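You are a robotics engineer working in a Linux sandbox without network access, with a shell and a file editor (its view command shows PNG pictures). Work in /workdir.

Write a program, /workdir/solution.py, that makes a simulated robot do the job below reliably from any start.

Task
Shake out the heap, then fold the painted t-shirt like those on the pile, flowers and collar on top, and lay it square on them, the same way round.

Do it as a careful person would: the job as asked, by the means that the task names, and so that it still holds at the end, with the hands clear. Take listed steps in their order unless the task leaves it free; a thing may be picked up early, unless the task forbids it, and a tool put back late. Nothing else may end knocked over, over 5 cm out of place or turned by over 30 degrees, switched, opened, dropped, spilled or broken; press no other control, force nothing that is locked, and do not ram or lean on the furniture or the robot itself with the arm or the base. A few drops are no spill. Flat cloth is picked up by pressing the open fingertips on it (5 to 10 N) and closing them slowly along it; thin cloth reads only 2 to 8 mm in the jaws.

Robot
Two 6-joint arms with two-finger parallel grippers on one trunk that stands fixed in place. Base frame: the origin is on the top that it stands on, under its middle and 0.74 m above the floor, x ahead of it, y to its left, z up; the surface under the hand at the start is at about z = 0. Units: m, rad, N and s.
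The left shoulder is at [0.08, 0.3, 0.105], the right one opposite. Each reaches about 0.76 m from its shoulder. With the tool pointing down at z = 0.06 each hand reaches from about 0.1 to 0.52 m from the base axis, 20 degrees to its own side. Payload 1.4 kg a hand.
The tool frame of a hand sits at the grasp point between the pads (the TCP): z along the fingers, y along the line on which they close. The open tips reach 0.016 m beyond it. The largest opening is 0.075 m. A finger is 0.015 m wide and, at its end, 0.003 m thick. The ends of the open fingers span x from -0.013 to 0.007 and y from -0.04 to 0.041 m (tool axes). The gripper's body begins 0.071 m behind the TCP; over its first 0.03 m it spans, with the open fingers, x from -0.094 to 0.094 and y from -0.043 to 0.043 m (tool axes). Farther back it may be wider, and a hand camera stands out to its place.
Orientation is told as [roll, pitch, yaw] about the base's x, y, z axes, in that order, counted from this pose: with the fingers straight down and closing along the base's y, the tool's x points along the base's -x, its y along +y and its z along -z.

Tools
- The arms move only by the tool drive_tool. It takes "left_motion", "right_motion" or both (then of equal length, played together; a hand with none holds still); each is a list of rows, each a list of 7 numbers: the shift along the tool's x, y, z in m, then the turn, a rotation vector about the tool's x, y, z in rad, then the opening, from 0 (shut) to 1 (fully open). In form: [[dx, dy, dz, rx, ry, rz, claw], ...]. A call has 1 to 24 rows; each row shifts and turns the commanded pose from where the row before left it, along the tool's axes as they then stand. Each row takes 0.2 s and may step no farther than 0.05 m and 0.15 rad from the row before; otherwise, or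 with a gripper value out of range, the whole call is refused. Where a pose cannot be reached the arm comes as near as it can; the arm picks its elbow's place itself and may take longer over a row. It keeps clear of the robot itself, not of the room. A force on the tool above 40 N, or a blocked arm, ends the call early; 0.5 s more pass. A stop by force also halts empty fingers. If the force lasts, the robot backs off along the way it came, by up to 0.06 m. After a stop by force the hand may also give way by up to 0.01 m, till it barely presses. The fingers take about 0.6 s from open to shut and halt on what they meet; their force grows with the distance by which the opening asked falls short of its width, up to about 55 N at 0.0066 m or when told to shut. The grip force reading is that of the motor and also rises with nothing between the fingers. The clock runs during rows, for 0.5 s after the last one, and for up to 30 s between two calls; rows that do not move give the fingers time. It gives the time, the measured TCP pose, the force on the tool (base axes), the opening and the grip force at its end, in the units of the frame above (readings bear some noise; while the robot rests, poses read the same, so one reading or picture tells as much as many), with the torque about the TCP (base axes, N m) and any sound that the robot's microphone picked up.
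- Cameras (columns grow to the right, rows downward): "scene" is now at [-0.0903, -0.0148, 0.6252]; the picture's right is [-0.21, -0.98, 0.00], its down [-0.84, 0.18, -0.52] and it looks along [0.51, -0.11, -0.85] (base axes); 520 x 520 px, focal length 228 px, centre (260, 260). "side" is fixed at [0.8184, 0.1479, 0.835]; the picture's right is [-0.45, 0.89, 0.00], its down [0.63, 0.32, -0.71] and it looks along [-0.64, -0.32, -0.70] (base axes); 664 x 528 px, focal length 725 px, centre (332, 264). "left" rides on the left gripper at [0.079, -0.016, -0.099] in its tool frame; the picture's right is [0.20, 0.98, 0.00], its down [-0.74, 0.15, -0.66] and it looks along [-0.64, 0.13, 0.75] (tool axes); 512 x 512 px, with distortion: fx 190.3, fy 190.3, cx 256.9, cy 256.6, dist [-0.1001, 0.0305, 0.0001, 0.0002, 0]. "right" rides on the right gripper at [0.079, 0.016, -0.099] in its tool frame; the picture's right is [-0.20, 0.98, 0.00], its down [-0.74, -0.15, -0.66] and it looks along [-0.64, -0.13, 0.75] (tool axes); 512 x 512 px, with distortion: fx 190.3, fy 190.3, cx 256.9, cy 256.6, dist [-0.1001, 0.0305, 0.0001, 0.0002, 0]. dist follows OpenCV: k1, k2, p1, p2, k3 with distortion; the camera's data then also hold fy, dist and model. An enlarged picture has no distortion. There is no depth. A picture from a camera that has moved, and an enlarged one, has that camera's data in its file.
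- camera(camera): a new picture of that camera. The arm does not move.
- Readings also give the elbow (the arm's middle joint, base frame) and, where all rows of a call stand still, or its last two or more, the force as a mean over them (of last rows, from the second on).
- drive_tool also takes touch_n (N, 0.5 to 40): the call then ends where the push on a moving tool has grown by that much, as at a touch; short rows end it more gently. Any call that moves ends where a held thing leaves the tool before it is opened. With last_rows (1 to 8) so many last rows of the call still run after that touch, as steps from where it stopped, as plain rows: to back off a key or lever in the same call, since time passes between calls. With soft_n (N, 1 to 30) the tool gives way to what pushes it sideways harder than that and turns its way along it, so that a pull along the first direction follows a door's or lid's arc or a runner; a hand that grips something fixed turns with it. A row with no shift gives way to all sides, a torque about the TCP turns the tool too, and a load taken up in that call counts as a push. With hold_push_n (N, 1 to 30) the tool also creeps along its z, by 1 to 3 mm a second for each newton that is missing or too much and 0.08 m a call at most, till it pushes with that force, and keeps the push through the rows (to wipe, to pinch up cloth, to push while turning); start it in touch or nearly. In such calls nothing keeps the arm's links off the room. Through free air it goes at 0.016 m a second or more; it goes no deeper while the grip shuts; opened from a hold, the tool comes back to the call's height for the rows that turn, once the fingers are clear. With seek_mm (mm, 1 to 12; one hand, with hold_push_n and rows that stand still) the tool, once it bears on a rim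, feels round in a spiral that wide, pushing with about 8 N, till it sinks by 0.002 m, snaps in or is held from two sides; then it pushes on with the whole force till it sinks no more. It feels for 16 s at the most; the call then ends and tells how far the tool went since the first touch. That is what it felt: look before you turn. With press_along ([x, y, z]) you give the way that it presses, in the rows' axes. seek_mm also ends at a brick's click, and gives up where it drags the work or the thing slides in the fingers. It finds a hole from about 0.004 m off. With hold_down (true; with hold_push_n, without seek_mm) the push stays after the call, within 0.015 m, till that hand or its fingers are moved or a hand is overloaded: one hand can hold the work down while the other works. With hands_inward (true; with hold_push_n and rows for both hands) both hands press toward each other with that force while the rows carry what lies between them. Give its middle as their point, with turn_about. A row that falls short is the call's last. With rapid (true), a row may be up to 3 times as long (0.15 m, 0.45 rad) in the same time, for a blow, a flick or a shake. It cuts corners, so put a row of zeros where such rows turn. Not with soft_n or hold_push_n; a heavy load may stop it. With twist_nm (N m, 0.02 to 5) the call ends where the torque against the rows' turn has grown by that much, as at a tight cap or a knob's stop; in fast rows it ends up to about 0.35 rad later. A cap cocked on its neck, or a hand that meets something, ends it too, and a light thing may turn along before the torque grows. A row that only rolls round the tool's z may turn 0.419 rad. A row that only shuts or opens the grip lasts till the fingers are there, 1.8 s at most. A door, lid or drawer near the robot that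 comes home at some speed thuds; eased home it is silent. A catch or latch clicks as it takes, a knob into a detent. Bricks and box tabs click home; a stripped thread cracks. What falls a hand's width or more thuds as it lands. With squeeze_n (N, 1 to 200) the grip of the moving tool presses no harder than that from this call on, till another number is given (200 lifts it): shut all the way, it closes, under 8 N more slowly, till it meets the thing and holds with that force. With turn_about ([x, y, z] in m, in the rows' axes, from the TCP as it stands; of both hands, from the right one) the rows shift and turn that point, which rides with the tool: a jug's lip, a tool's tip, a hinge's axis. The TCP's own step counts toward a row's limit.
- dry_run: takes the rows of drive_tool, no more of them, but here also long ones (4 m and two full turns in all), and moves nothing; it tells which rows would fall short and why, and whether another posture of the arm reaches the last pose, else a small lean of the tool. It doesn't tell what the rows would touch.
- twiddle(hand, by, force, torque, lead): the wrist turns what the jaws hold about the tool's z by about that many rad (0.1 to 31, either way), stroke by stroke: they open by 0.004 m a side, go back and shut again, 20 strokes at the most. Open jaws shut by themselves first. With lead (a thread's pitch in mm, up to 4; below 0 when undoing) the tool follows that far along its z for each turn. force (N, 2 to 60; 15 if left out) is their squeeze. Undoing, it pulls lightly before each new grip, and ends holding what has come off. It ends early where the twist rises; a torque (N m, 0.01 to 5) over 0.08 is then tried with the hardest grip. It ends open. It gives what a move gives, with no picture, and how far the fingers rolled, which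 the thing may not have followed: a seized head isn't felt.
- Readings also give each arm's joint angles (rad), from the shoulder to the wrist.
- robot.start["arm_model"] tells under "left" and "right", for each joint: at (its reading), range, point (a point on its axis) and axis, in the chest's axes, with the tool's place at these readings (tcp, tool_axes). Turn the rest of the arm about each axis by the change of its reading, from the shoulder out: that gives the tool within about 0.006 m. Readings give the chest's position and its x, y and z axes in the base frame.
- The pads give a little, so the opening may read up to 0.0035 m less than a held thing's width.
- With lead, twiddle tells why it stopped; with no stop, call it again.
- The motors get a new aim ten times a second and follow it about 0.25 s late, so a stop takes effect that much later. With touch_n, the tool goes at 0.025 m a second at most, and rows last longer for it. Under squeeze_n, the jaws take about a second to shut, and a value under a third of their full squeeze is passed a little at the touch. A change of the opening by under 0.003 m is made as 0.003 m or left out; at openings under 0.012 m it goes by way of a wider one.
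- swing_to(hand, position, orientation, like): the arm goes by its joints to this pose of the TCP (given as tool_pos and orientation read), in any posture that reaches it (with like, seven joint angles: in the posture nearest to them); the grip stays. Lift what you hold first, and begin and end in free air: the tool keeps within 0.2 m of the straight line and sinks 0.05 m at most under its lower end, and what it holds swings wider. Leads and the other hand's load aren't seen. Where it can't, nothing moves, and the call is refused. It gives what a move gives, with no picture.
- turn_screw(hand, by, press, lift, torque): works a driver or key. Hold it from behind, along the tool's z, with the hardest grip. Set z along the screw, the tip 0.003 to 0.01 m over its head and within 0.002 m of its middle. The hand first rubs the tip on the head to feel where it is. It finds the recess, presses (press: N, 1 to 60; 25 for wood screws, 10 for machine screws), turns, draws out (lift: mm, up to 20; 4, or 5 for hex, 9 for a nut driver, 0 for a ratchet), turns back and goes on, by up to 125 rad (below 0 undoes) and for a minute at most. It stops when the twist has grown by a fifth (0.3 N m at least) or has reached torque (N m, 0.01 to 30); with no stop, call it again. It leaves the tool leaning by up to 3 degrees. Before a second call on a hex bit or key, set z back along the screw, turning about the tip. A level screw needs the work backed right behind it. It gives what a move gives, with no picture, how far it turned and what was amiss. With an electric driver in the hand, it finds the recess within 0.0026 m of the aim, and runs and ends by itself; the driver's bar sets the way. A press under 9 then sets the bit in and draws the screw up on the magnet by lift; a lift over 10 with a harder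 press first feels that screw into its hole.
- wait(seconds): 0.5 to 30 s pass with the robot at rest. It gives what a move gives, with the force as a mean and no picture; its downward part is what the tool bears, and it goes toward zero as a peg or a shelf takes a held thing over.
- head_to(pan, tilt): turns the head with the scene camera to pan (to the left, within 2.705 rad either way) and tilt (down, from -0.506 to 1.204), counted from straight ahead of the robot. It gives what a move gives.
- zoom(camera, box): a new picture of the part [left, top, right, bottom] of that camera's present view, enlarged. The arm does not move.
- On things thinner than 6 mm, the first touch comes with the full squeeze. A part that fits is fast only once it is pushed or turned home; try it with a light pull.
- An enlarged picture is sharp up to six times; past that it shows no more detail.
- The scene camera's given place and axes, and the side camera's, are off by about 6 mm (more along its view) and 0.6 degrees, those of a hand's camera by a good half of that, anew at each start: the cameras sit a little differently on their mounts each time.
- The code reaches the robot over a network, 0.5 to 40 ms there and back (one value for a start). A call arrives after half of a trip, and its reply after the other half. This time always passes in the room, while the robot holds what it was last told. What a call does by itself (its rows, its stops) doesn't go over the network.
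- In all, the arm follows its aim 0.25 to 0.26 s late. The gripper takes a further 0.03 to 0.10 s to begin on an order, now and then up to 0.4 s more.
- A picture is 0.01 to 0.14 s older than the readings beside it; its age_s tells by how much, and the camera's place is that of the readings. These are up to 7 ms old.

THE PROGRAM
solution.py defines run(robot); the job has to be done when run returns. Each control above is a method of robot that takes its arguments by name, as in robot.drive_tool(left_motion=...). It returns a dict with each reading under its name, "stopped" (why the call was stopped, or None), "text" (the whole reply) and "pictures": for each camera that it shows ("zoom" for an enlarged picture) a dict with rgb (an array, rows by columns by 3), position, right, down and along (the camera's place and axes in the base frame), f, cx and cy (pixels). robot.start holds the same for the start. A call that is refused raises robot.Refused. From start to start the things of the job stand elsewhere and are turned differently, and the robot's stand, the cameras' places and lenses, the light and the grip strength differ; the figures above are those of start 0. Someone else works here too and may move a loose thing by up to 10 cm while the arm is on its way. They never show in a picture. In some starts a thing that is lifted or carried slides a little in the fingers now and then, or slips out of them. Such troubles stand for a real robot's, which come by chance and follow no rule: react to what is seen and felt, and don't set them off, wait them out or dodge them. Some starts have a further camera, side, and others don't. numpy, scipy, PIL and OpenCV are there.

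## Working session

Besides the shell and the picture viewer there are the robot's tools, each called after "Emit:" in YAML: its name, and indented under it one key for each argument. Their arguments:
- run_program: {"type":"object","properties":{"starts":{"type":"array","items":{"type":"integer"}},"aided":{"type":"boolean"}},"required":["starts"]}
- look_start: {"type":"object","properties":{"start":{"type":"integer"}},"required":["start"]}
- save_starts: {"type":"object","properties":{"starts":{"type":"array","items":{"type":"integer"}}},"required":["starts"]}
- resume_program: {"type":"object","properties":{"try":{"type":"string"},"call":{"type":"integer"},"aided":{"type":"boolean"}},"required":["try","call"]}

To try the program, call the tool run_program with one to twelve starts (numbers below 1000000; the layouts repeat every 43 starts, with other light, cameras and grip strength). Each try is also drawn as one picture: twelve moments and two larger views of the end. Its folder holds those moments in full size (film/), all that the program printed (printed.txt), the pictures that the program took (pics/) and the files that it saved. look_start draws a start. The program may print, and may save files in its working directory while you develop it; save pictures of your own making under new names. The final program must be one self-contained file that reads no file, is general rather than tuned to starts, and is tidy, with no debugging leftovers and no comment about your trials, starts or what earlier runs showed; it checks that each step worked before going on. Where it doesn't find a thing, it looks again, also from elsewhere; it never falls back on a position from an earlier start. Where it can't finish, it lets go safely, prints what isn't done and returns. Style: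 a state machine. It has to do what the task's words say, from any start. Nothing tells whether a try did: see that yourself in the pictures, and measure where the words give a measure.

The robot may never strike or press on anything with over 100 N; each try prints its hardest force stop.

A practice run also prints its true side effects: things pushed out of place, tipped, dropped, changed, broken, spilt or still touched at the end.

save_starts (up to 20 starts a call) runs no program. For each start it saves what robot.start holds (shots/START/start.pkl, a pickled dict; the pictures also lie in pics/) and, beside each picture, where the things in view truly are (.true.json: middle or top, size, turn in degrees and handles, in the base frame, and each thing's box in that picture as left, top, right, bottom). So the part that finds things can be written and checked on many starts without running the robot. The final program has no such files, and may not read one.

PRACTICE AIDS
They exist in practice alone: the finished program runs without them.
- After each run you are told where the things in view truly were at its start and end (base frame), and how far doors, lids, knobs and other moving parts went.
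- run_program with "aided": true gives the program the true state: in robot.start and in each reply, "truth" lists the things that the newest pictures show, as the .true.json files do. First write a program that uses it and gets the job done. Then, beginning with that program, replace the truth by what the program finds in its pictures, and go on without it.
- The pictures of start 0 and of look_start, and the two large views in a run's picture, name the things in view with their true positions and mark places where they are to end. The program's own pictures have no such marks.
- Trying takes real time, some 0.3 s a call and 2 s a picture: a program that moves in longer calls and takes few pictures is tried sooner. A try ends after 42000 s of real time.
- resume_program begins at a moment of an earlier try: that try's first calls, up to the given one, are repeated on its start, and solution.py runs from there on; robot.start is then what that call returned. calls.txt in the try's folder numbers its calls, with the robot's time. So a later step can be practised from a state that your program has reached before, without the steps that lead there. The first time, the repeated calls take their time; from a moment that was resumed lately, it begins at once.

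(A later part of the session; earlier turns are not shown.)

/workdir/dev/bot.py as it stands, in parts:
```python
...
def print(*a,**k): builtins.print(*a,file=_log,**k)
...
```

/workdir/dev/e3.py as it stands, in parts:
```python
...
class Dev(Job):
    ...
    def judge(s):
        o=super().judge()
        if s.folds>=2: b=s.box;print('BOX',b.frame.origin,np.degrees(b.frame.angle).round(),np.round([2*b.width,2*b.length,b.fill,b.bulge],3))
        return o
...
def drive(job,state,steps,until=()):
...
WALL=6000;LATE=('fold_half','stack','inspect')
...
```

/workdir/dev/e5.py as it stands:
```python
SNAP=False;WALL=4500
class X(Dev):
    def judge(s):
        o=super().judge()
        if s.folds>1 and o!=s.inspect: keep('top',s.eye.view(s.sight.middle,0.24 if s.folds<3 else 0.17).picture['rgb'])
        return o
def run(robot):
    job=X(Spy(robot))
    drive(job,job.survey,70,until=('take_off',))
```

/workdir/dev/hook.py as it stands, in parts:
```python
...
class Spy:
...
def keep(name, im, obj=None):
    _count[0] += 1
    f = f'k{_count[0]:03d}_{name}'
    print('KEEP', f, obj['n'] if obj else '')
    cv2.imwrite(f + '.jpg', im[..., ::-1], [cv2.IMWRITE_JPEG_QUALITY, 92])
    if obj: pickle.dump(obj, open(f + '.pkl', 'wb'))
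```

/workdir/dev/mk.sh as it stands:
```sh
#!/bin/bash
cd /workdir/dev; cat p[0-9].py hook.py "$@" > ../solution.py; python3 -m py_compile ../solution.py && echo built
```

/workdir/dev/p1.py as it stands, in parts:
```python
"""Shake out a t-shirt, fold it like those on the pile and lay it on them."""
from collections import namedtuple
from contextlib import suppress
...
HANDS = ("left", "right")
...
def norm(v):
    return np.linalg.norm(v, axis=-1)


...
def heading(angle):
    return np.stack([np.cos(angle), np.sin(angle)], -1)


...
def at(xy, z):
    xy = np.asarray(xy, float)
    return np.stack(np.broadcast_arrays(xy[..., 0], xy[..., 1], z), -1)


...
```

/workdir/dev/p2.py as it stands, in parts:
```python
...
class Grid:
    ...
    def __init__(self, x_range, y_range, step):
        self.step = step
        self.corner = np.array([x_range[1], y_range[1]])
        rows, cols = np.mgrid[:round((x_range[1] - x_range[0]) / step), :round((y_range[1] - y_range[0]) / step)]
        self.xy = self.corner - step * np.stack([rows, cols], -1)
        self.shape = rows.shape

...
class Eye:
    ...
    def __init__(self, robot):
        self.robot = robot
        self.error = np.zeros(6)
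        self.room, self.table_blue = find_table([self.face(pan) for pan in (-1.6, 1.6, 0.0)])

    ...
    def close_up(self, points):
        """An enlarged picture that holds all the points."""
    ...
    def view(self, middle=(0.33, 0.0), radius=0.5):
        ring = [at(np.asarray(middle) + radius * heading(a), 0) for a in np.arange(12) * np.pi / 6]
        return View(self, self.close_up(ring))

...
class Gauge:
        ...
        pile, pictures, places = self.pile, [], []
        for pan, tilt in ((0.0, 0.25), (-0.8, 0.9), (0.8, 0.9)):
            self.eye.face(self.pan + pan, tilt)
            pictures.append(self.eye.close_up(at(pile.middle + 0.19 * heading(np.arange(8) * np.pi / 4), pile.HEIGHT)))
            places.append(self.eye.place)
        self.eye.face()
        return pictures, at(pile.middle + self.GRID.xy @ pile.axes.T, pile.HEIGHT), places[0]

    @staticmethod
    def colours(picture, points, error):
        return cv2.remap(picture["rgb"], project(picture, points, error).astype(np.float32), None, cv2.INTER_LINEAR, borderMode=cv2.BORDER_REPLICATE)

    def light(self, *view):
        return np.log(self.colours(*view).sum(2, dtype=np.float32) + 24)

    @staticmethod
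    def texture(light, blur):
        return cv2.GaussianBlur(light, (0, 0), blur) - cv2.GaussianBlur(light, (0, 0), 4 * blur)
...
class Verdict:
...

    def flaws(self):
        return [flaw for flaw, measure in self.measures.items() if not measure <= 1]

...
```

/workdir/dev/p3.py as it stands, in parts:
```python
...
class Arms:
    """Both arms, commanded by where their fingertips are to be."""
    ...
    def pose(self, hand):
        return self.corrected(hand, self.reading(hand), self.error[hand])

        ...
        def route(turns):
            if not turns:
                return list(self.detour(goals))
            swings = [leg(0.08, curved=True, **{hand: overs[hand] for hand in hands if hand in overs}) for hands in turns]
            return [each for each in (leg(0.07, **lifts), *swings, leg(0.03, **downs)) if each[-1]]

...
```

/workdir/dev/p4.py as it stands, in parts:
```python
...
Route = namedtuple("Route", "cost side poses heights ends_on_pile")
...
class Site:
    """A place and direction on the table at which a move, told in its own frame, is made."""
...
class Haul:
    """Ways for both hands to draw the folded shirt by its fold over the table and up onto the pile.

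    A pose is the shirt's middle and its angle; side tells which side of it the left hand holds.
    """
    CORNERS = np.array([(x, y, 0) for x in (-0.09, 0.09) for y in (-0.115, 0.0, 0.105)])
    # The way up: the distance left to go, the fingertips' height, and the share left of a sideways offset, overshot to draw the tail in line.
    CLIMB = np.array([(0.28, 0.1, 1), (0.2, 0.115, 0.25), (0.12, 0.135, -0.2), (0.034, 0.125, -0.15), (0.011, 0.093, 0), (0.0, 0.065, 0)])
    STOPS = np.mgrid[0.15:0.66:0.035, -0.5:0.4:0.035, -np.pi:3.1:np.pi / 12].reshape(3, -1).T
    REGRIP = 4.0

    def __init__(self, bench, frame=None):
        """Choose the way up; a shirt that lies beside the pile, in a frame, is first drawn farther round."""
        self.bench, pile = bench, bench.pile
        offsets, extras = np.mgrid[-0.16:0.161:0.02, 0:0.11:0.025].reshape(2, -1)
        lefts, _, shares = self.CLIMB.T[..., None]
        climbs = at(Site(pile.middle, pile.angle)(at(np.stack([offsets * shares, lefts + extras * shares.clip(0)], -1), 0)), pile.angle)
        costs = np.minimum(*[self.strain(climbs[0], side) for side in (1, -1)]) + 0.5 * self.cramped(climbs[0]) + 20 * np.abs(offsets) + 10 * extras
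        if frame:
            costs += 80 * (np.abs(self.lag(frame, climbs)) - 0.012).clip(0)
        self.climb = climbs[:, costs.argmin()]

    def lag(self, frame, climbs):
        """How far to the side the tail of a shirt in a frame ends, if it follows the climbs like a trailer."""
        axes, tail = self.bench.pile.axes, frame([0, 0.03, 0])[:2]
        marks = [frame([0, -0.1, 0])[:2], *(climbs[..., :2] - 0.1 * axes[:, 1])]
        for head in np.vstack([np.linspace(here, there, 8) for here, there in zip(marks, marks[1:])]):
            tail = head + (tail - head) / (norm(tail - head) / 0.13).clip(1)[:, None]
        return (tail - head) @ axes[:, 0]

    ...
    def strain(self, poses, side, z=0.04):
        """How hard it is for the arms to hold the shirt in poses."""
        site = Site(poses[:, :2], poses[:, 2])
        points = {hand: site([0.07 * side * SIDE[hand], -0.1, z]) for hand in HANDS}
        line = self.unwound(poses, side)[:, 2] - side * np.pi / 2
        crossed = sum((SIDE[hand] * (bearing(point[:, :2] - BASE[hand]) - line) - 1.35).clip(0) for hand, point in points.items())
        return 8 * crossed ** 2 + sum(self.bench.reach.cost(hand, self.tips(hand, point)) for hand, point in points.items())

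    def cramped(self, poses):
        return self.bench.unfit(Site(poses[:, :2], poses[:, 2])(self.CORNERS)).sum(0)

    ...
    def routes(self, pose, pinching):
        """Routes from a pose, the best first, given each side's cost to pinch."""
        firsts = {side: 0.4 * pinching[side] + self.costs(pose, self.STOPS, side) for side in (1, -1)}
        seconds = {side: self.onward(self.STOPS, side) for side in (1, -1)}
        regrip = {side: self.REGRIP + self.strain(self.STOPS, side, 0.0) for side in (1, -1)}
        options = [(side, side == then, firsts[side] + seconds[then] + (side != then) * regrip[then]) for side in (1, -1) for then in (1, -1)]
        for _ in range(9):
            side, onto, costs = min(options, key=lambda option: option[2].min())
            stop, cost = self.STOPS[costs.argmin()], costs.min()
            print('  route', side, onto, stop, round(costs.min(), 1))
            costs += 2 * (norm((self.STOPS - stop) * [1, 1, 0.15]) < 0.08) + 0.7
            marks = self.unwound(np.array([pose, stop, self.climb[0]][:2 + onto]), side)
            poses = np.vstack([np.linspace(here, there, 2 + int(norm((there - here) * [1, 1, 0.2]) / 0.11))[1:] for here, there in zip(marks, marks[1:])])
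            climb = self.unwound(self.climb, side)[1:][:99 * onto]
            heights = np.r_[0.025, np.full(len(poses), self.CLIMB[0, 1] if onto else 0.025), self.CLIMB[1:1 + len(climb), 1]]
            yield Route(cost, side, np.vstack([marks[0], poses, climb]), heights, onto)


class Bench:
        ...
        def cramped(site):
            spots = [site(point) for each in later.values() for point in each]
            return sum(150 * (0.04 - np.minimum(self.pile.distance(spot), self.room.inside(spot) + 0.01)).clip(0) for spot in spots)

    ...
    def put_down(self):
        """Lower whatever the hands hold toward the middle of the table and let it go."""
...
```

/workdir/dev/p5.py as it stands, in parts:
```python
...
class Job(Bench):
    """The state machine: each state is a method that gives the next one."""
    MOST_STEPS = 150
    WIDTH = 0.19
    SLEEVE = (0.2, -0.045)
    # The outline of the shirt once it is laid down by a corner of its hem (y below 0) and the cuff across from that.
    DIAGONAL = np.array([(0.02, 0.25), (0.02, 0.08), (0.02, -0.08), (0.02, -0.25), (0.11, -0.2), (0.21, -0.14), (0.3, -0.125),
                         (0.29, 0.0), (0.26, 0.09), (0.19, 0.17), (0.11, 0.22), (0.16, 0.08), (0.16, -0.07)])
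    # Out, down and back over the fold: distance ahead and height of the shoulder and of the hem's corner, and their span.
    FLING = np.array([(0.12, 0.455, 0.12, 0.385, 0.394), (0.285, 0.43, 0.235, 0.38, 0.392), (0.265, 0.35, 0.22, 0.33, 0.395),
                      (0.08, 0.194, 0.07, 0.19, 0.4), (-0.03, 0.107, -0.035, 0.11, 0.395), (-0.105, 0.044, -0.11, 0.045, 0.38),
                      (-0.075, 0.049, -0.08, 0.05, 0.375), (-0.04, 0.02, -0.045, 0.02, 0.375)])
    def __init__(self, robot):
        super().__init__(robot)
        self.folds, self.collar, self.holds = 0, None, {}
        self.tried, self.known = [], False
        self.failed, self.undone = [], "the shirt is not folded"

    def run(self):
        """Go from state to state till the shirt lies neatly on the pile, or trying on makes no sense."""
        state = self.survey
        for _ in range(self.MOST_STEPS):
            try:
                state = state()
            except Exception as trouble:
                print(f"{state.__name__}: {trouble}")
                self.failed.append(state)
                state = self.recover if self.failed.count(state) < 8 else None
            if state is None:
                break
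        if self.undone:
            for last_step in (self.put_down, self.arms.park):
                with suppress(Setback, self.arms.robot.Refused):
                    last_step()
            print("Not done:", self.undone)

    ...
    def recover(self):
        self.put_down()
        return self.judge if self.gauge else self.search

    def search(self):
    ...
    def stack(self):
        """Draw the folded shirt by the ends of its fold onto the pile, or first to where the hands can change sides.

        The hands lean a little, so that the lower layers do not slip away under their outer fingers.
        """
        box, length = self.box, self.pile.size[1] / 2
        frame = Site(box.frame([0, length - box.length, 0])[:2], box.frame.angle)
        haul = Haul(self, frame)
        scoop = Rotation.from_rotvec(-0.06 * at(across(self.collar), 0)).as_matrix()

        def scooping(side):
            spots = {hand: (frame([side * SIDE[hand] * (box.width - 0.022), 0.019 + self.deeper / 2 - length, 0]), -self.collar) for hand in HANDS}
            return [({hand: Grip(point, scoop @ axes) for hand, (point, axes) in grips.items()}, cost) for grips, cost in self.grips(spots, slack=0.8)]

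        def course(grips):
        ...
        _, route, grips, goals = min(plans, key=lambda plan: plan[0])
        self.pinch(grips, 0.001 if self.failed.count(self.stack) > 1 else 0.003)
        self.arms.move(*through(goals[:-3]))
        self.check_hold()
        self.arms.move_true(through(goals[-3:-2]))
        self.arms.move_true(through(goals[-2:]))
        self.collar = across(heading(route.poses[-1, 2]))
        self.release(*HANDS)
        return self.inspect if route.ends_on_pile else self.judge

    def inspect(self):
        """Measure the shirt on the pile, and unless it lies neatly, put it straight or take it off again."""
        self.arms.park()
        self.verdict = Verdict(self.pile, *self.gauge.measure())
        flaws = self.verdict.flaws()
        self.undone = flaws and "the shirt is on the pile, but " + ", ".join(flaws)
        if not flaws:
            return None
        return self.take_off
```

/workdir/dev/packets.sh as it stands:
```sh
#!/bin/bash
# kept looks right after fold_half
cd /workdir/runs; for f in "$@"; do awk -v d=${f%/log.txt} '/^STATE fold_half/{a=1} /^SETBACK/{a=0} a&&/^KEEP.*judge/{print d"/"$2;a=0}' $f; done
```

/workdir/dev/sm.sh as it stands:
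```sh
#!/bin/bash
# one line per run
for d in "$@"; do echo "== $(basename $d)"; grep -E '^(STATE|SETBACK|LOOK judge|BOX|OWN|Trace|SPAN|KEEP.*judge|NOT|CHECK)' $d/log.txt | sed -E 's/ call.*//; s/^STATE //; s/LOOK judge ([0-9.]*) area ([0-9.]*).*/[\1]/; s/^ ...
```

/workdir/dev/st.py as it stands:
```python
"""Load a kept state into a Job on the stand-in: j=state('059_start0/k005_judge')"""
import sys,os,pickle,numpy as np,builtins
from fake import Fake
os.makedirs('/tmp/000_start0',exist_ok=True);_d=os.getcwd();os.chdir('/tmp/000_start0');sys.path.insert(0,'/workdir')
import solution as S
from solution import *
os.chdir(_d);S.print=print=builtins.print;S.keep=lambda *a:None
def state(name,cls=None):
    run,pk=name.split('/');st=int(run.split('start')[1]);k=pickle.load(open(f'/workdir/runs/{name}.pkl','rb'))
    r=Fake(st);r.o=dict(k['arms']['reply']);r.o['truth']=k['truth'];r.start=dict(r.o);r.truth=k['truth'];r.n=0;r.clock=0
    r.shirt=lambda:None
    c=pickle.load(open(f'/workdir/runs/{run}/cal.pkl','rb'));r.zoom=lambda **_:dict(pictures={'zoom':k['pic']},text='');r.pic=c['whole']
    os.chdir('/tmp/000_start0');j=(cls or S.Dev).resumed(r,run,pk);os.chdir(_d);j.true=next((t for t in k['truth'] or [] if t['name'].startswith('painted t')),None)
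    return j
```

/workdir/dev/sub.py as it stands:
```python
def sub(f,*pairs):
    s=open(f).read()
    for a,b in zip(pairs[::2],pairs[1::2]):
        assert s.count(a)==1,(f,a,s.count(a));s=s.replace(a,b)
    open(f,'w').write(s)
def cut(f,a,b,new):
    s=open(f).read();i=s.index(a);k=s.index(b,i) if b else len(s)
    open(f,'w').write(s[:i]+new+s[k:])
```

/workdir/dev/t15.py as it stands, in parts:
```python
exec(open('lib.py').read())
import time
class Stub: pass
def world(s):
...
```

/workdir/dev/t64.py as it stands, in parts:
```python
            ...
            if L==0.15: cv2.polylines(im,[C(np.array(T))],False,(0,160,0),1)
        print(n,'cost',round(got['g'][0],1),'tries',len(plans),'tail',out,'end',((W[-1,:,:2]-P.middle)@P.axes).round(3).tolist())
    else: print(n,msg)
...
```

View /workdir/dev/m.png

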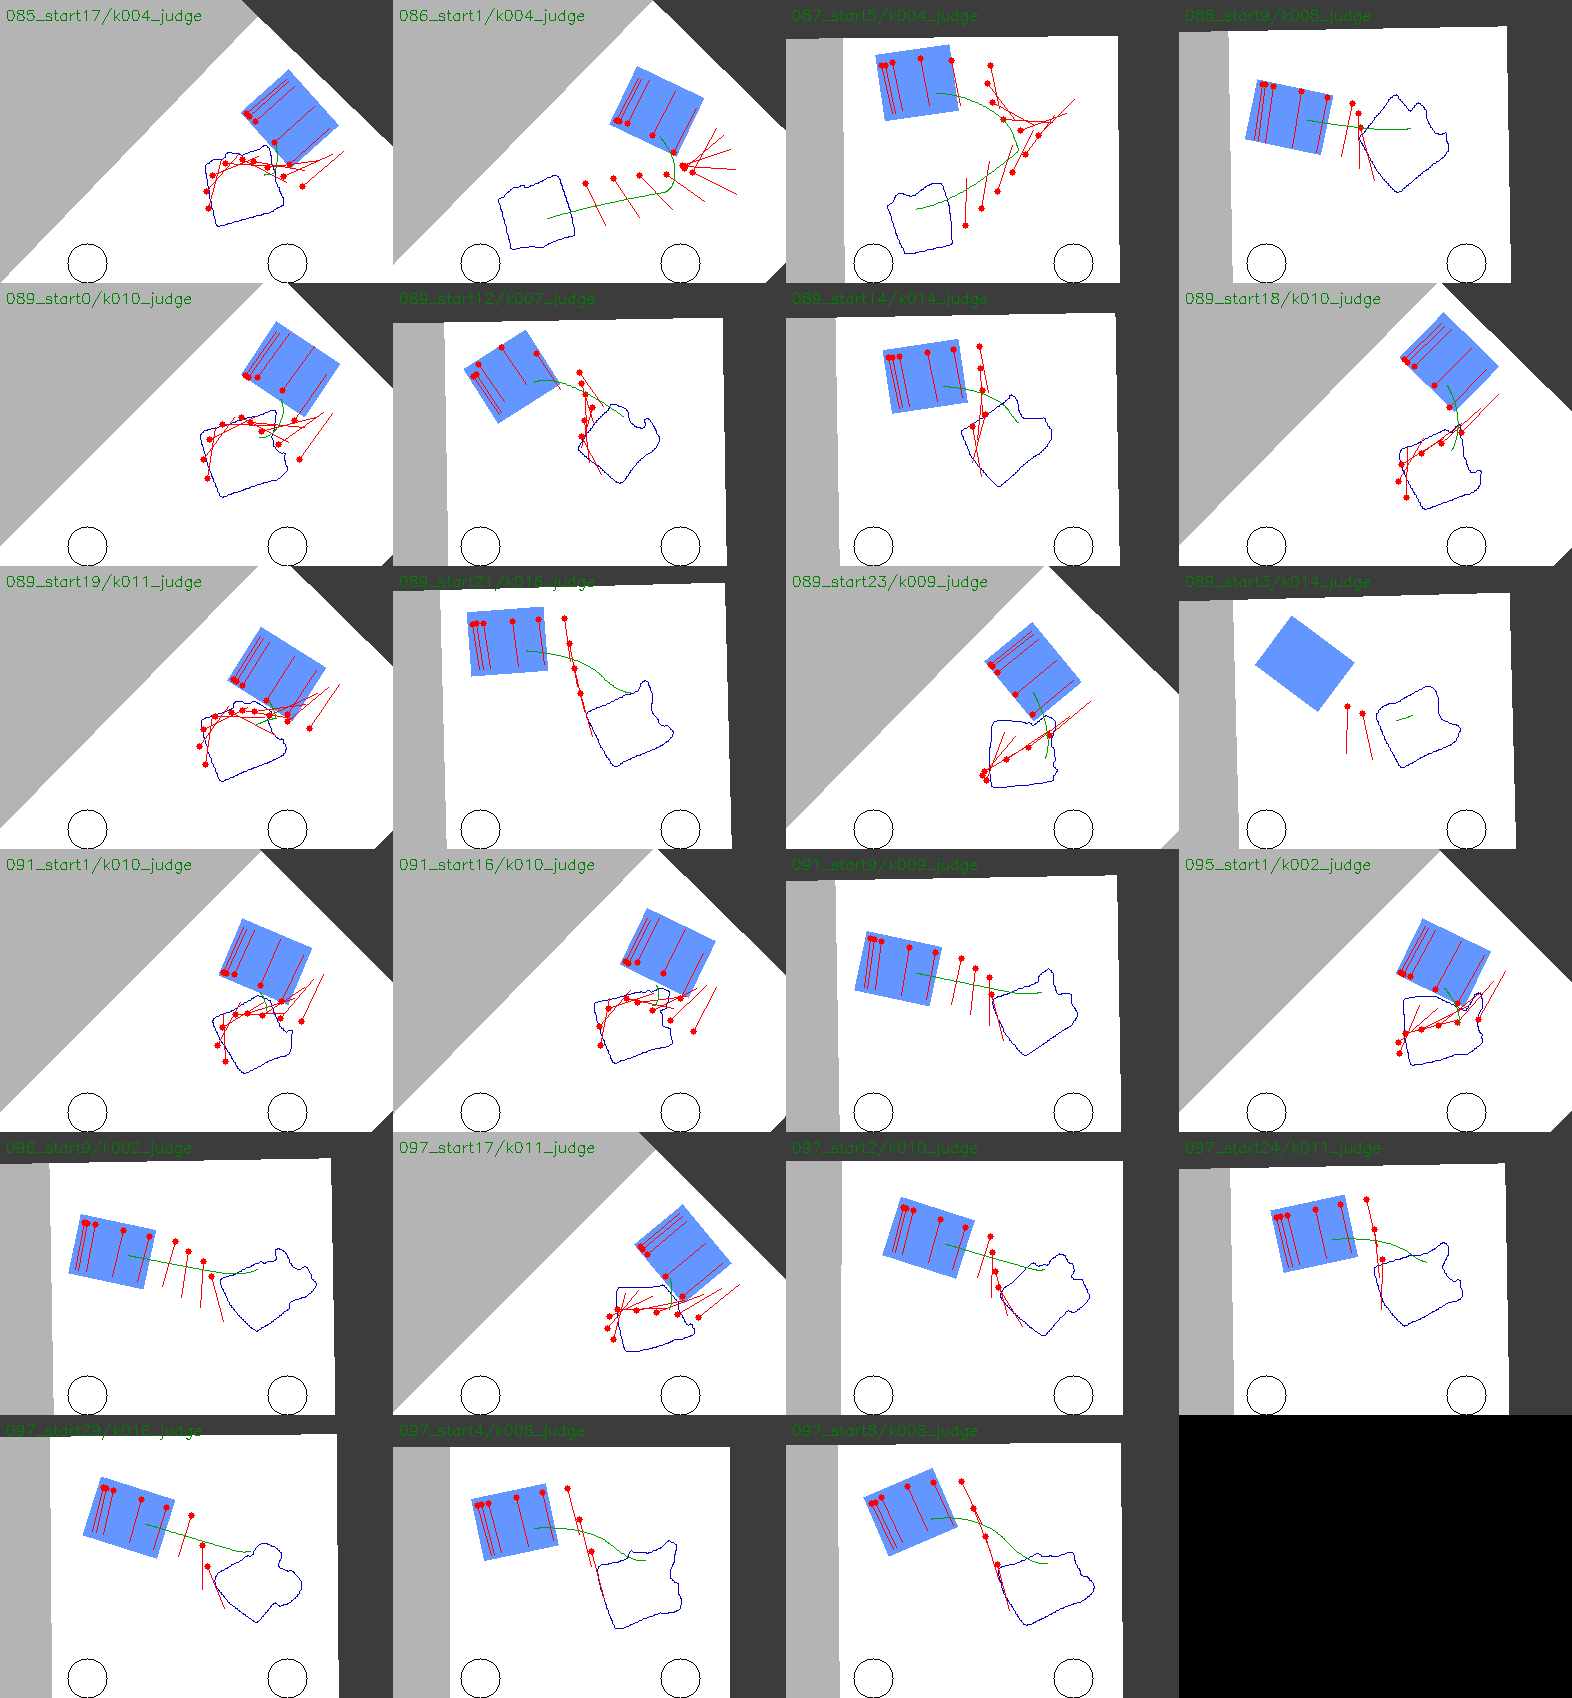

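```bash
cd /workdir/dev; cat > t70.py <<'EOF'
from st import *
S.print=lambda *a,**k:None
np.set_printoptions(precision=1)
for n in sys.argv[1:]:
    j=state(n);j.state='judge';j.judge();pile=j.pile;box=j.box;frame = Site(box.frame([0, .1145 - box.length, 0])[:2], box.frame.angle);h=Haul(j,frame)
    offsets, extras = np.mgrid[-0.1:0.061:0.02, 0:0.16:0.025].reshape(2, -1)
    lefts, _, shares = h.CLIMB.T[..., None]
    climbs = at(Site(pile.middle, pile.angle)(at(np.stack([offsets * shares, lefts + extras * shares.clip(0)], -1), 0)), pile.angle)
    f=lambda a:a.reshape(9,-1)
    print(n,'offset | strain | cramped | lag');print(np.c_[f(offsets)[:,0]*100,f(h.strain(climbs[0],1)).clip(0,99),f(h.cramped(climbs[0])),f(h.lag(frame,climbs)*1000).round()])
EOF
python3 t70.py 097_start17/k011_judge 095_start1/k002_judge 089_start19/k011_judge 089_start0/k010_judge 091_start16/k010_judge; sed -n '/^class Reach/,$p' p1.py p3.py | head -60
```

```text
097_start17/k011_judge offset | strain | cramped | lag
[[-10.   13.8  14.   16.   16.1  16.4  16.7  16.8   3.4   3.1   2.8   2.5   2.3   2.    2.   18.   16.   15.   13.   11.   10.    9. ]
 [ -8.    9.8  10.   16.   16.2  16.6  16.6  16.7   1.2   1.1   0.9   0.8   0.6   0.5   0.8  24.   22.   19.   17.   14.   12.   11. ]
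 [ -6.    4.8   5.2   6.1  16.2  16.5  16.6  16.6   0.2   0.2   0.2   0.1   0.1   0.2   0.5  30.   27.   24.   20.   17.   15.   12. ]
 [ -4.    2.9   3.3   3.4   4.8  15.8  16.6  16.5   0.1   0.1   0.    0.    0.    0.1   0.4  36.   32.   28.   24.   20.   17.   14. ]
 [ -2.    1.9   2.2   2.5   2.8   3.9  15.   16.5   0.    0.    0.    0.    0.    0.1   0.6  40.   36.   31.   27.   23.   19.   16. ]
 [  0.    1.2   1.5   1.8   2.1   2.5   3.4  14.4   0.    0.    0.    0.    0.1   0.3   1.   43.   39.   34.   30.   25.   21.   17. ]
 [  2.    0.7   1.    1.3   1.5   1.9   2.5   3.5   0.    0.    0.    0.    0.1   0.6   1.3  45.   41.   37.   32.   27.   22.   18. ]
 [  4.    0.6   0.6   0.8   0.9   1.5   2.6   3.8   0.    0.    0.    0.1   0.4   1.    1.7  46.   43.   39.   34.   28.   23.   19. ]
 [  6.    0.5   0.5   0.6   0.8   1.5   3.    4.5   0.    0.    0.1   0.2   0.8   1.4   2.1  46.   44.   40.   35.   29.   24.   20. ]]
095_start1/k002_judge offset | strain | cramped | lag
[[-10.   14.5  15.6  15.8  16.7  17.   16.7  17.3  10.3  11.8  13.3  14.8  16.3  17.7  19.2  17.   16.   14.   12.   11.   10.    8. ]
 [ -8.   11.4  12.3  14.   15.7  16.1  16.9  17.5   7.4   8.6   9.9  11.4  12.8  14.3  15.8  24.   21.   19.   16.   14.   12.   10. ]
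 [ -6.    6.5   9.   11.   12.4  13.8  15.8  17.4   4.6   5.8   7.    8.2   9.5  10.9  12.4  31.   27.   24.   20.   17.   14.   12. ]
 [ -4.    3.7   5.5   8.2   8.9  10.7  12.3  17.1   2.8   3.5   4.3   5.4   6.6   7.9   9.1  36.   32.   28.   24.   20.   17.   14. ]
 [ -2.    2.6   3.7   5.3   7.4   8.2   8.7  10.2   1.1   1.8   2.5   3.3   4.1   5.    6.3  40.   36.   31.   27.   23.   19.   16. ]
 [  0.    1.9   2.6   3.3   5.7   7.2   7.4   8.3   0.5   0.8   1.    1.5   2.3   3.1   3.9  43.   39.   34.   30.   25.   21.   17. ]
 [  2.    1.3   2.    2.7   4.1   6.    7.3   7.9   0.1   0.1   0.4   0.7   1.    1.3   2.1  44.   41.   37.   32.   27.   22.   18. ]
 [  4.    1.    1.5   2.1   3.    4.1   6.9   7.9   0.    0.    0.1   0.1   0.3   0.6   0.9  45.   42.   38.   33.   28.   24.   19. ]
 [  6.    0.7   1.    1.6   2.4   3.2   5.3   7.8   0.    0.    0.    0.    0.1   0.1   0.3  46.   43.   39.   35.   29.   24.   20. ]]
089_start19/k011_judge offset | strain | cramped | lag
[[-10.    7.6   7.4   8.4  16.8  16.4  17.   17.2   2.2   2.7   3.2   3.9   4.8   5.6   6.4  14.   13.   12.   11.   10.    9.    8. ]
 [ -8.    6.7   6.7   7.3   7.1  16.5  17.1  17.    0.8   1.    1.4   1.8   2.4   2.9   3.5  22.   19.   17.   15.   13.   11.   10. ]
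 [ -6.    6.2   6.7   6.9   6.6  16.9  17.   16.9   0.1   0.3   0.5   0.7   0.9   1.1   1.6  30.   26.   22.   19.   16.   14.   12. ]
 [ -4.    5.5   6.8   6.2   6.6   7.1  16.6  17.    0.    0.1   0.1   0.1   0.2   0.3   0.6  37.   32.   27.   23.   19.   16.   14. ]
 [ -2.    3.7   5.2   6.2   6.8   6.7  16.7  17.1   0.    0.    0.    0.    0.    0.1   0.1  44.   37.   32.   27.   22.   18.   15. ]
 [  0.    2.4   3.4   5.    6.6   6.5   6.8  17.2   0.    0.    0.    0.    0.    0.    0.1  48.   42.   35.   30.   25.   20.   17. ]
 [  2.    1.9   2.5   3.5   4.9   6.5   6.9  17.4   0.    0.    0.    0.    0.    0.    0.1  51.   45.   38.   32.   27.   22.   18. ]
 [  4.    1.4   1.9   2.6   3.4   5.3   7.1   7.4   0.    0.    0.    0.    0.    0.    0.2  53.   47.   40.   34.   28.   23.   19. ]
 [  6.    1.    1.4   1.9   2.6   3.6   5.7   7.4   0.    0.    0.    0.    0.    0.    0.3  53.   48.   41.   35.   29.   24.   20. ]]
089_start0/k010_judge offset | strain | cramped | lag
[[-10.   15.9  16.7  16.5  16.3  17.   16.9  16.7  14.7  15.6  16.5  17.4  18.2  19.1  20.   16.   15.   14.   12.   11.   10.    9. ]
 [ -8.   15.6  16.3  16.2  16.5  17.   16.5  16.8  11.2  12.1  13.   13.8  14.7  15.6  16.5  23.   21.   19.   16.   14.   13.   11. ]
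 [ -6.   13.3  14.1  16.2  16.8  16.8  16.5  17.1   7.7   8.5   9.4  10.3  11.2  12.1  13.   31.   27.   23.   20.   17.   15.   13. ]
 [ -4.    9.9  10.3  11.5  16.8  16.3  16.7  17.2   4.6   5.3   6.1   6.8   7.7   8.5   9.4  37.   32.   28.   24.   20.   17.   15. ]
 [ -2.    7.4   7.6   8.4  16.6  16.4  17.   17.    2.2   2.6   3.2   3.9   4.6   5.3   6.1  42.   37.   31.   27.   23.   19.   16. ]
 [  0.    6.7   6.7   7.3   6.9  16.6  17.   16.7   0.8   1.    1.3   1.7   2.2   2.6   3.2  45.   40.   34.   29.   25.   21.   17. ]
 [  2.    6.2   6.8   6.8   6.6  16.9  16.7  16.8   0.1   0.2   0.4   0.6   0.8   1.    1.3  47.   41.   36.   31.   26.   22.   19. ]
 [  4.    4.6   6.7   6.1   6.7   6.9  16.5  16.9   0.    0.1   0.1   0.1   0.1   0.2   0.4  47.   42.   37.   32.   27.   23.   19. ]
 [  6.    3.    4.2   5.8   6.7   6.5   6.7  17.    0.    0.    0.    0.    0.    0.1   0.1  46.   42.   37.   33.   28.   24.   20. ]]
091_start16/k010_judge offset | strain | cramped | lag
[[-10.   16.2  16.9  16.6  16.6  17.3  17.2  17.1  15.4  16.9  18.4  19.8  21.3  22.8  24.6  13.   12.   11.   10.    9.    8.    7. ]
 [ -8.   15.9  16.2  16.3  16.9  17.2  16.9  17.3  12.   13.5  14.9  16.4  17.8  19.3  20.7  22.   19.   17.   14.   13.   11.    9. ]
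 [ -6.   13.   13.9  15.3  16.9  16.8  17.   17.7   8.8  10.1  11.5  12.9  14.4  15.8  17.3  30.   26.   22.   19.   16.   14.   11. ]
 [ -4.    9.5  10.5  12.7  14.   15.4  17.4  17.6   5.9   7.1   8.3   9.5  11.   12.4  13.9  37.   32.   27.   23.   19.   16.   13. ]
 [ -2.    6.8   8.3   9.5  10.4  12.2  17.4  17.2   3.6   4.4   5.4   6.7   7.9   9.1  10.5  44.   37.   32.   27.   22.   18.   15. ]
 [  0.    4.5   6.9   7.1   7.7   9.3  10.2  17.3   1.8   2.6   3.3   4.1   5.    6.2   7.5  49.   42.   36.   30.   25.   20.   17. ]
 [  2.    3.    4.5   6.5   7.4   7.5   8.1  17.4   0.8   1.    1.5   2.3   3.    3.8   4.7  52.   45.   38.   32.   27.   22.   18. ]
 [  4.    2.2   3.    4.7   7.    7.    7.5  17.6   0.1   0.4   0.7   0.9   1.3   2.    2.8  53.   47.   40.   34.   28.   23.   19. ]
 [  6.    1.7   2.4   3.5   5.    6.9   7.4   8.1   0.    0.1   0.1   0.3   0.6   0.9   1.2  53.   48.   41.   35.   29.   24.   20. ]]
class Reach:
    """A table of how hard it is for each hand to bring its fingertips to a point."""
    LOW, STEP, SHAPE = np.array([-0.06, -0.57, 0.0]), np.array([0.025, 0.025, 0.06]), (33, 47, 12)

    def __init__(self, room):
        points = self.LOW + self.STEP * np.moveaxis(np.indices(self.SHAPE), 0, -1)
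        self.costs = {}
        for hand in HANDS:
            costs = np.full(self.SHAPE, 10.0)
            for tilt in np.arange(-0.64, 1.9, 0.08):
                axes = tool_axes(hand, points, [tilt, 0, 0])
                awkward = 1.5 * (abs(tilt) - 0.3 - 4 * points[..., 2]).clip(0)
                hopeful = (costs > awkward) & (inverse(hand, points, axes)[..., 3] < JOINT_HIGH[3])
                faults = room.fault(hand, points[hopeful], axes[hopeful])
                costs[hopeful] = np.minimum(costs[hopeful], awkward[hopeful] + 100 * faults)
            self.costs[hand] = costs

    def cost(self, hand, points):
        cells = np.moveaxis((points - self.LOW) / self.STEP, -1, 0)
        return ndimage.map_coordinates(self.costs[hand], cells.reshape(3, -1), order=1, cval=10).reshape(cells.shape[1:])


# ------------------------------------------------------------------ motion

def leg(step=0.048, rows=1, curved=False, **goals):
    """A stretch of way, straight or curved round the arm's foot.

    Each hand's goal is (point, axes, jaw), with None for no change.
    """
    return step, rows, curved, goals


def through(goals, step=0.035):
    return [leg(step, **each) for each in goals]


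class Arms:
    """Both arms, commanded by where their fingertips are to be."""

    def __init__(self, robot, eye):
        self.robot, self.room = robot, eye.room
        self.reply = robot.start
        self.error = {hand: np.zeros(9) for hand in HANDS}
        self.sent = {hand: self.reading(hand) for hand in HANDS}
        self.wish = {hand: self.sent[hand][1] for hand in HANDS}
        self.jaw = {hand: OPENING for hand in HANDS}
        self.rests, self.balks = {}, 0
        self.dice = np.random.default_rng(0)

    def find_rest(self, hand, eye, cloth):
        """A pose in which the arm hides the least of the table, and none of these points, from the scene camera."""
        swing, radius, z = np.mgrid[-1.3:0.65:0.1, 0.22:0.58:0.04, 0.1:0.17:0.06].reshape(3, -1)
        points = at(BASE[hand] + radius[:, None] * heading(-SIDE[hand] * swing), z)
        axes = tool_axes(hand, points, np.outer(2 * z + 3 * (radius - 0.38).clip(0), [1, 0, 0]))
        balls = forward(hand, inverse(hand, points, axes))[2]
        table = at(np.mgrid[0.1:0.72:0.04, -0.4:0.45:0.04].reshape(2, -1).T, 0)
        table = table[self.room.inside(table) > 0]
        hidden = [(eye.uncovered(table, each, BALLS) < 0.02).mean() + 2 * (eye.uncovered(cloth, each, BALLS) < 0.04).mean() for each in balls]
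        costs = (hidden + 10 * self.room.fault(hand, points, axes) + 2 * (0.035 - self.room.clearance(balls)).clip(0)
                 + 0.03 * norm(points - self.sent[hand][0]))
```

```bash
cd /workdir/dev; for r in 088_start23 088_start9 089_start0 089_start14 089_start19 089_start21 091_start16 091_start9; do echo $r; ./sm.sh ../runs/$r | sed -E 's/.*REDO (take_off)/\1/' | tail -1 | cut -c1-400; grep 'LOOK' ../runs/$r/log.txt | sed 's/.*pile//' | uniq | tr '\n' ' '; echo; done
```

```text
088_start23
take_off shake_out lay_across sp0.462 [10.7] k14@207 take_corner shake_out lay_across sp0.451 [10.9] k16@229 
 [ 0.534 -0.18 ] 130 
088_start9
take_off shake_out lay_across sp0.461 [5.2] k13@184 spread rehang SETBACK a hand fell short recover [5.2] k14@189 spread rehang SETBACK a hand fell short recover [5.2] k15@194 spread rehang SETBACK a hand fell short recover [5.2] k16@199 spread rehang SETBACK a hand fell short recover [5.2] k17@204 spread rehang SETBACK a hand fell short recover [5.1] k18@209 spread rehang SETBACK a hand fell shor
 [0.5   0.231] 168 
089_start0
take_off shake_out lay_across sp0.484 [6.0] k15@211 spread rehang take_corner shake_out lay_across sp0.441 [13.1] k17@233 take_corner shake_out lay_across sp0.471 [] k19@255 
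 [ 0.593 -0.31 ] 146  [ 0.601 -0.305] 148 
089_start14
take_off SETBACK a hand holds no cloth recover [] k18@234 
 [0.571 0.144] 189 
089_start19
take_off shake_out lay_across sp0.476 [3.6] k16@217 spread rehang take_corner shake_out lay_across sp0.5 [2.1] k18@239 
 [ 0.521 -0.262] 145  [ 0.527 -0.269] 148  [ 0.546 -0.281] 159 
089_start21
take_off shake_out SETBACK the shirt's tail is out of reach recover [] k21@277 
 [0.625 0.218] 184  [0.626 0.22 ] 184 
091_start16
take_off shake_out lay_across sp0.486 [4.3] k19@261 
 [ 0.54  -0.263] 154 
091_start9
take_off shake_out lay_across sp0.3 [9.8] k16@193 
 [0.492 0.225] 168  [0.492 0.228] 166 
```

```bash
cd /workdir/dev; head -30 p1.py; python3 - <<'EOF'
from sub import *
cut('p4.py','''    def __init__(self, bench, frame=None):''','''    @staticmethod
    def unwound''','''    def __init__(self, bench):
        self.bench, pile = bench, bench.pile
        offsets = np.linspace(-0.16, 0.16, 17)
        middles = Site(pile.middle, pile.angle)(np.stack(np.broadcast_arrays(offsets * self.CLIMB[:, 2:3], self.CLIMB[:, :1], 0), -1))
        climbs = at(middles[..., :2], pile.angle)
        strains = np.minimum(*[self.strain(climbs[0], side) for side in (1, -1)])
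        self.climb = climbs[:, (strains + 0.5 * self.cramped(climbs[0]) + 30 * np.abs(offsets)).argmin()]

    def lag(self, poses):
        """How far to the side the shirt's tail ends if it follows the poses like a trailer."""
        frames = Site(poses[:, :2], poses[:, 2])
        heads, tail = frames([0, -0.1, 0]), frames([0, 0.03, 0])[0]
        for head in np.vstack(np.linspace(heads[:-1], heads[1:], 8, axis=1)):
            tail = head + (tail - head) / max(norm(tail - head) / 0.13, 1)
        return abs((tail - head)[:2] @ heading(poses[-1, 2]))

''')
sub('p4.py','''            climb = self.unwound(self.climb, side)[1:][:99 * onto]
            heights = np.r_[0.025, np.full(len(poses), self.CLIMB[0, 1] if onto else 0.025), self.CLIMB[1:1 + len(climb), 1]]
            yield Route(cost, side, np.vstack([marks[0], poses, climb]), heights, onto)
''','''            heights = np.full(len(poses), 0.025)
            if onto:
                poses = np.vstack([poses, self.unwound(self.climb, side)[1:]])
                climb = self.CLIMB[:, 1] + self.CLIMB[:, 3] * np.interp(self.lag(np.vstack([pose, poses])), [0.025, 0.04], [0, 1])
                heights = np.r_[np.linspace(climb[0], self.CLIMB[0, 1], len(heights))[::-1], climb[1:]]
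            yield Route(cost, side, np.vstack([marks[0], poses]), np.r_[0.025, heights], onto)
''','''    # The way up: the distance left to go, the fingertips' height, and the share left of a sideways offset, overshot to draw the tail in line.
    CLIMB = np.array([(0.28, 0.1, 1), (0.2, 0.115, 0.25), (0.12, 0.135, -0.2), (0.034, 0.125, -0.15), (0.011, 0.093, 0), (0.0, 0.065, 0)])
''','''    # The way up: the distance left to go, the fingertips' height, the share left of a sideways offset, overshot to draw
    # the tail in line, and the height that is added to let a tail that lags far to one side swing under the hands.
    CLIMB = np.array([(0.28, 0.1, 1, 0.07), (0.2, 0.115, 0.25, 0.065), (0.12, 0.135, -0.2, 0.035), (0.034, 0.125, -0.15, 0.005),
                      (0.011, 0.093, 0, 0), (0.0, 0.065, 0, 0)])
''')
sub('p2.py','''    def flaws(self):
        return [flaw for flaw, measure in self.measures.items() if not measure <= 1]''','''    def flaws(self, leeway):
        return [flaw for flaw, measure in self.measures.items() if not measure <= leeway]''')
sub('p5.py','''    MOST_STEPS = 150
''','''    MOST_STEPS, MOST_SECONDS = 300, 39000
''','''        self.failed, self.undone = [], "the shirt is not folded"
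''','''        self.failed, self.undone = [], "the shirt is not folded"
        self.began, self.steps, self.stackings = time.monotonic(), 0, 0

    @property
    def spent(self):
        """The share of the steps or of the time that is used up."""
        return max(self.steps / self.MOST_STEPS, (time.monotonic() - self.began) / self.MOST_SECONDS)
''','''        for _ in range(self.MOST_STEPS):
            try:
''','''        while state and self.spent < 1:
            self.steps += 1
            try:
''','''            if state is None:
                break
''','','''        self.put_down()
        return self.judge if self.gauge else self.search
''','''        """Let go after a setback; a shirt that cannot be taken from the table may lie on the pile."""
        self.put_down()
        if not self.gauge:
            return self.search
        return self.inspect if self.failed[-1] == self.take_off or self.failed[-2:] == [self.take_corner] * 2 else self.judge
''','''        return self.inspect if route.ends_on_pile else self.judge
''','''        self.stackings += route.ends_on_pile
        return self.inspect if route.ends_on_pile else self.judge
''','''and unless it lies neatly, put it straight or take it off again."""''','''at first with a margin for the gauge's error; unless it lies neatly, begin again while there is time."""''',
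'self.verdict.flaws()','self.verdict.flaws(np.interp(self.stackings, [1, 3], [1.0, 1.15]))','''        if not flaws:
            return None
        return self.take_off
''','''        return self.take_off if flaws and self.spent < 0.7 else None
''')
sub('p1.py','from collections import','import time\nfrom collections import')
sub('t64.py',"'tail',out,","'tail',out,'z',W[:,0,2].round(2).tolist(),")
EOF
./mk.sh e3.py e5.py; cd ../runs; S=$(../dev/packets.sh 089*/log.txt 091*/log.txt 095*/log.txt 096*/log.txt 097*/log.txt); cd ../dev; python3 t64.py $S
```

```text
"""Shake out a t-shirt, fold it like those on the pile and lay it on them."""
from collections import namedtuple
from contextlib import suppress

import cv2
import numpy as np
from scipy import ndimage
from scipy.optimize import least_squares
from scipy.spatial.distance import cdist
from scipy.spatial.transform import Rotation

HANDS = ("left", "right")
OTHER = {"left": "right", "right": "left"}
SIDE = {"left": 1.0, "right": -1.0}
UP = np.array([0.0, 0.0, 1.0])


class Setback(Exception):
    """A step did not work; the state machine looks again and decides anew."""


# ---------------------------------------------------------------- geometry

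def unit(v):
    return np.asarray(v, float) / max(np.linalg.norm(v), 1e-9)


def norm(v):
    return np.linalg.norm(v, axis=-1)

builtTraceback (most recent call last):
  File "/workdir/dev/t64.py", line 16, in <module>
    try: j.state='stack';j.stack()
                         ~~~~~~~^^
  File "/workdir/solution.py", line 1937, in stack
    haul = Haul(self, frame)
TypeError: Haul.__init__() takes 2 positional arguments but 3 were given
```

```bash
cd /workdir/dev; python3 - <<'EOF'
from sub import *
sub('p5.py','''        box, length = self.box, self.pile.size[1] / 2
''','''        box, haul, length = self.box, Haul(self), self.pile.size[1] / 2
''','''        haul = Haul(self, frame)
''','')
EOF
./mk.sh e3.py e5.py; cd ../runs; S=$(../dev/packets.sh 089*/log.txt 091*/log.txt 095*/log.txt 096*/log.txt 097*/log.txt); cd ../dev; python3 t64.py $S
```

```text
built
089_start0/k010_judge cost 6.7 tries 1 tail [42, 109, 139] z [0.1, 0.11, 0.12, 0.13, 0.14, 0.14, 0.15, 0.16, 0.17, 0.18, 0.17, 0.13, 0.09, 0.06] end [[0.092, -0.103], [-0.071, -0.096]]
089_start12/k007_judge cost 5.8 tries 1 tail [25, 61, 76] z [0.1, 0.11, 0.12, 0.12, 0.13, 0.14, 0.15, 0.15, 0.13, 0.09, 0.06] end [[-0.063, -0.097], [0.075, -0.094]]
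089_start14/k014_judge cost 3.5 tries 1 tail [25, 43, 48] z [0.1, 0.1, 0.1, 0.11, 0.11, 0.12, 0.14, 0.13, 0.09, 0.06] end [[-0.071, -0.1], [0.084, -0.092]]
089_start18/k010_judge cost 8.2 tries 2 tail [26, 58, 64] z [0.1, 0.1, 0.11, 0.11, 0.11, 0.11, 0.13, 0.14, 0.13, 0.09, 0.06] end [[0.088, -0.1], [-0.067, -0.096]]
089_start19/k011_judge cost 9.1 tries 2 tail [42, 101, 115] z [0.1, 0.11, 0.12, 0.12, 0.13, 0.14, 0.15, 0.15, 0.16, 0.17, 0.18, 0.17, 0.13, 0.09, 0.06] end [[0.082, -0.103], [-0.069, -0.101]]
089_start21/k016_judge cost 5.1 tries 1 tail [18, 31, 35] z [0.1, 0.1, 0.1, 0.1, 0.12, 0.14, 0.12, 0.09, 0.06] end [[-0.06, -0.1], [0.077, -0.089]]
089_start23/k009_judge cost 2.3 tries 1 tail [23, 44, 40] z [0.1, 0.1, 0.1, 0.1, 0.1, 0.1, 0.12, 0.14, 0.13, 0.09, 0.06] end [[0.084, -0.099], [-0.073, -0.096]]
089_start3/k014_judge cost 1.2 tries 1 tail [-134, -147, -155] z [0.02, 0.02] end [[0.026, 0.178], [0.14, 0.262]]
091_start1/k010_judge cost 8.5 tries 2 tail [49, 113, 84] z [0.1, 0.11, 0.12, 0.13, 0.14, 0.15, 0.16, 0.17, 0.18, 0.17, 0.13, 0.09, 0.06] end [[0.078, -0.103], [-0.068, -0.1]]
091_start16/k010_judge cost 9.0 tries 2 tail [50, 118, 121] z [0.1, 0.11, 0.12, 0.12, 0.13, 0.14, 0.15, 0.15, 0.16, 0.17, 0.18, 0.17, 0.13, 0.09, 0.06] end [[0.079, -0.103], [-0.066, -0.1]]
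091_start9/k009_judge cost 3.5 tries 1 tail [1, -2, -8] z [0.1, 0.1, 0.1, 0.1, 0.12, 0.14, 0.12, 0.09, 0.06] end [[-0.07, -0.099], [0.076, -0.088]]
095_start1/k002_judge cost 4.3 tries 1 tail [42, 83, 73] z [0.1, 0.11, 0.12, 0.14, 0.15, 0.16, 0.17, 0.18, 0.17, 0.13, 0.09, 0.06] end [[0.083, -0.103], [-0.074, -0.096]]
096_start9/k002_judge cost 7.6 tries 2 tail [1, -3, -11] z [0.1, 0.1, 0.1, 0.1, 0.12, 0.14, 0.12, 0.09, 0.06] end [[-0.069, -0.101], [0.075, -0.097]]
097_start17/k011_judge cost 6.9 tries 1 tail [40, 94, 71] z [0.1, 0.11, 0.12, 0.13, 0.14, 0.15, 0.16, 0.17, 0.18, 0.17, 0.13, 0.09, 0.06] end [[0.083, -0.099], [-0.07, -0.1]]
097_start2/k010_judge cost 5.5 tries 1 tail [2, -3, -17] z [0.1, 0.1, 0.1, 0.1, 0.12, 0.14, 0.12, 0.09, 0.06] end [[-0.064, -0.101], [0.073, -0.091]]
097_start24/k011_judge cost 3.8 tries 1 tail [18, 31, 34] z [0.1, 0.1, 0.1, 0.12, 0.14, 0.12, 0.09, 0.06] end [[-0.072, -0.1], [0.082, -0.096]]
097_start29/k016_judge cost 5.8 tries 1 tail [3, -2, -14] z [0.1, 0.1, 0.1, 0.12, 0.14, 0.12, 0.09, 0.06] end [[-0.062, -0.101], [0.072, -0.091]]
097_start4/k008_judge cost 2.7 tries 1 tail [17, 33, 40] z [0.1, 0.1, 0.1, 0.12, 0.14, 0.12, 0.09, 0.06] end [[-0.073, -0.099], [0.083, -0.09]]
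097_start8/k008_judge cost 3.6 tries 1 tail [25, 51, 65] z [0.1, 0.11, 0.11, 0.12, 0.13, 0.14, 0.13, 0.09, 0.06] end [[-0.07, -0.098], [0.081, -0.093]]
```

```bash
cd /workdir/dev; cat > e5.py <<'EOF'
SNAP=False;WALL=4500
class X(Dev):
    def judge(s):
        o=super().judge()
        if s.folds>1 and o!=s.inspect: keep('top',s.eye.view(s.sight.middle,0.24 if s.folds<3 else 0.17).picture['rgb'])
        return o
    def shot(s):
        p=np.mean([s.arms.pose(h)[0] for h in HANDS],0);P=[at(p[:2]+[x,y],z) for x in(-.2,.2) for y in(-.22,.18) for z in(0,0.1)]
        keep('carry',s.eye.close_up(P)['rgb'])
    def stack(s):
        def move(*legs):
            if len(legs)<5: return Arms.move(s.arms,*legs)
            for part in(legs[:-2],legs[-2:]): Arms.move(s.arms,*part);s.shot()
        s.arms.move=move
        try: return super().stack()
        finally: del s.arms.move
def run(robot):
    job=X(Spy(robot))
    drive(job,job.survey,70,until=('take_off',))
EOF
./mk.sh e3.py e5.py
```

```text
built
```

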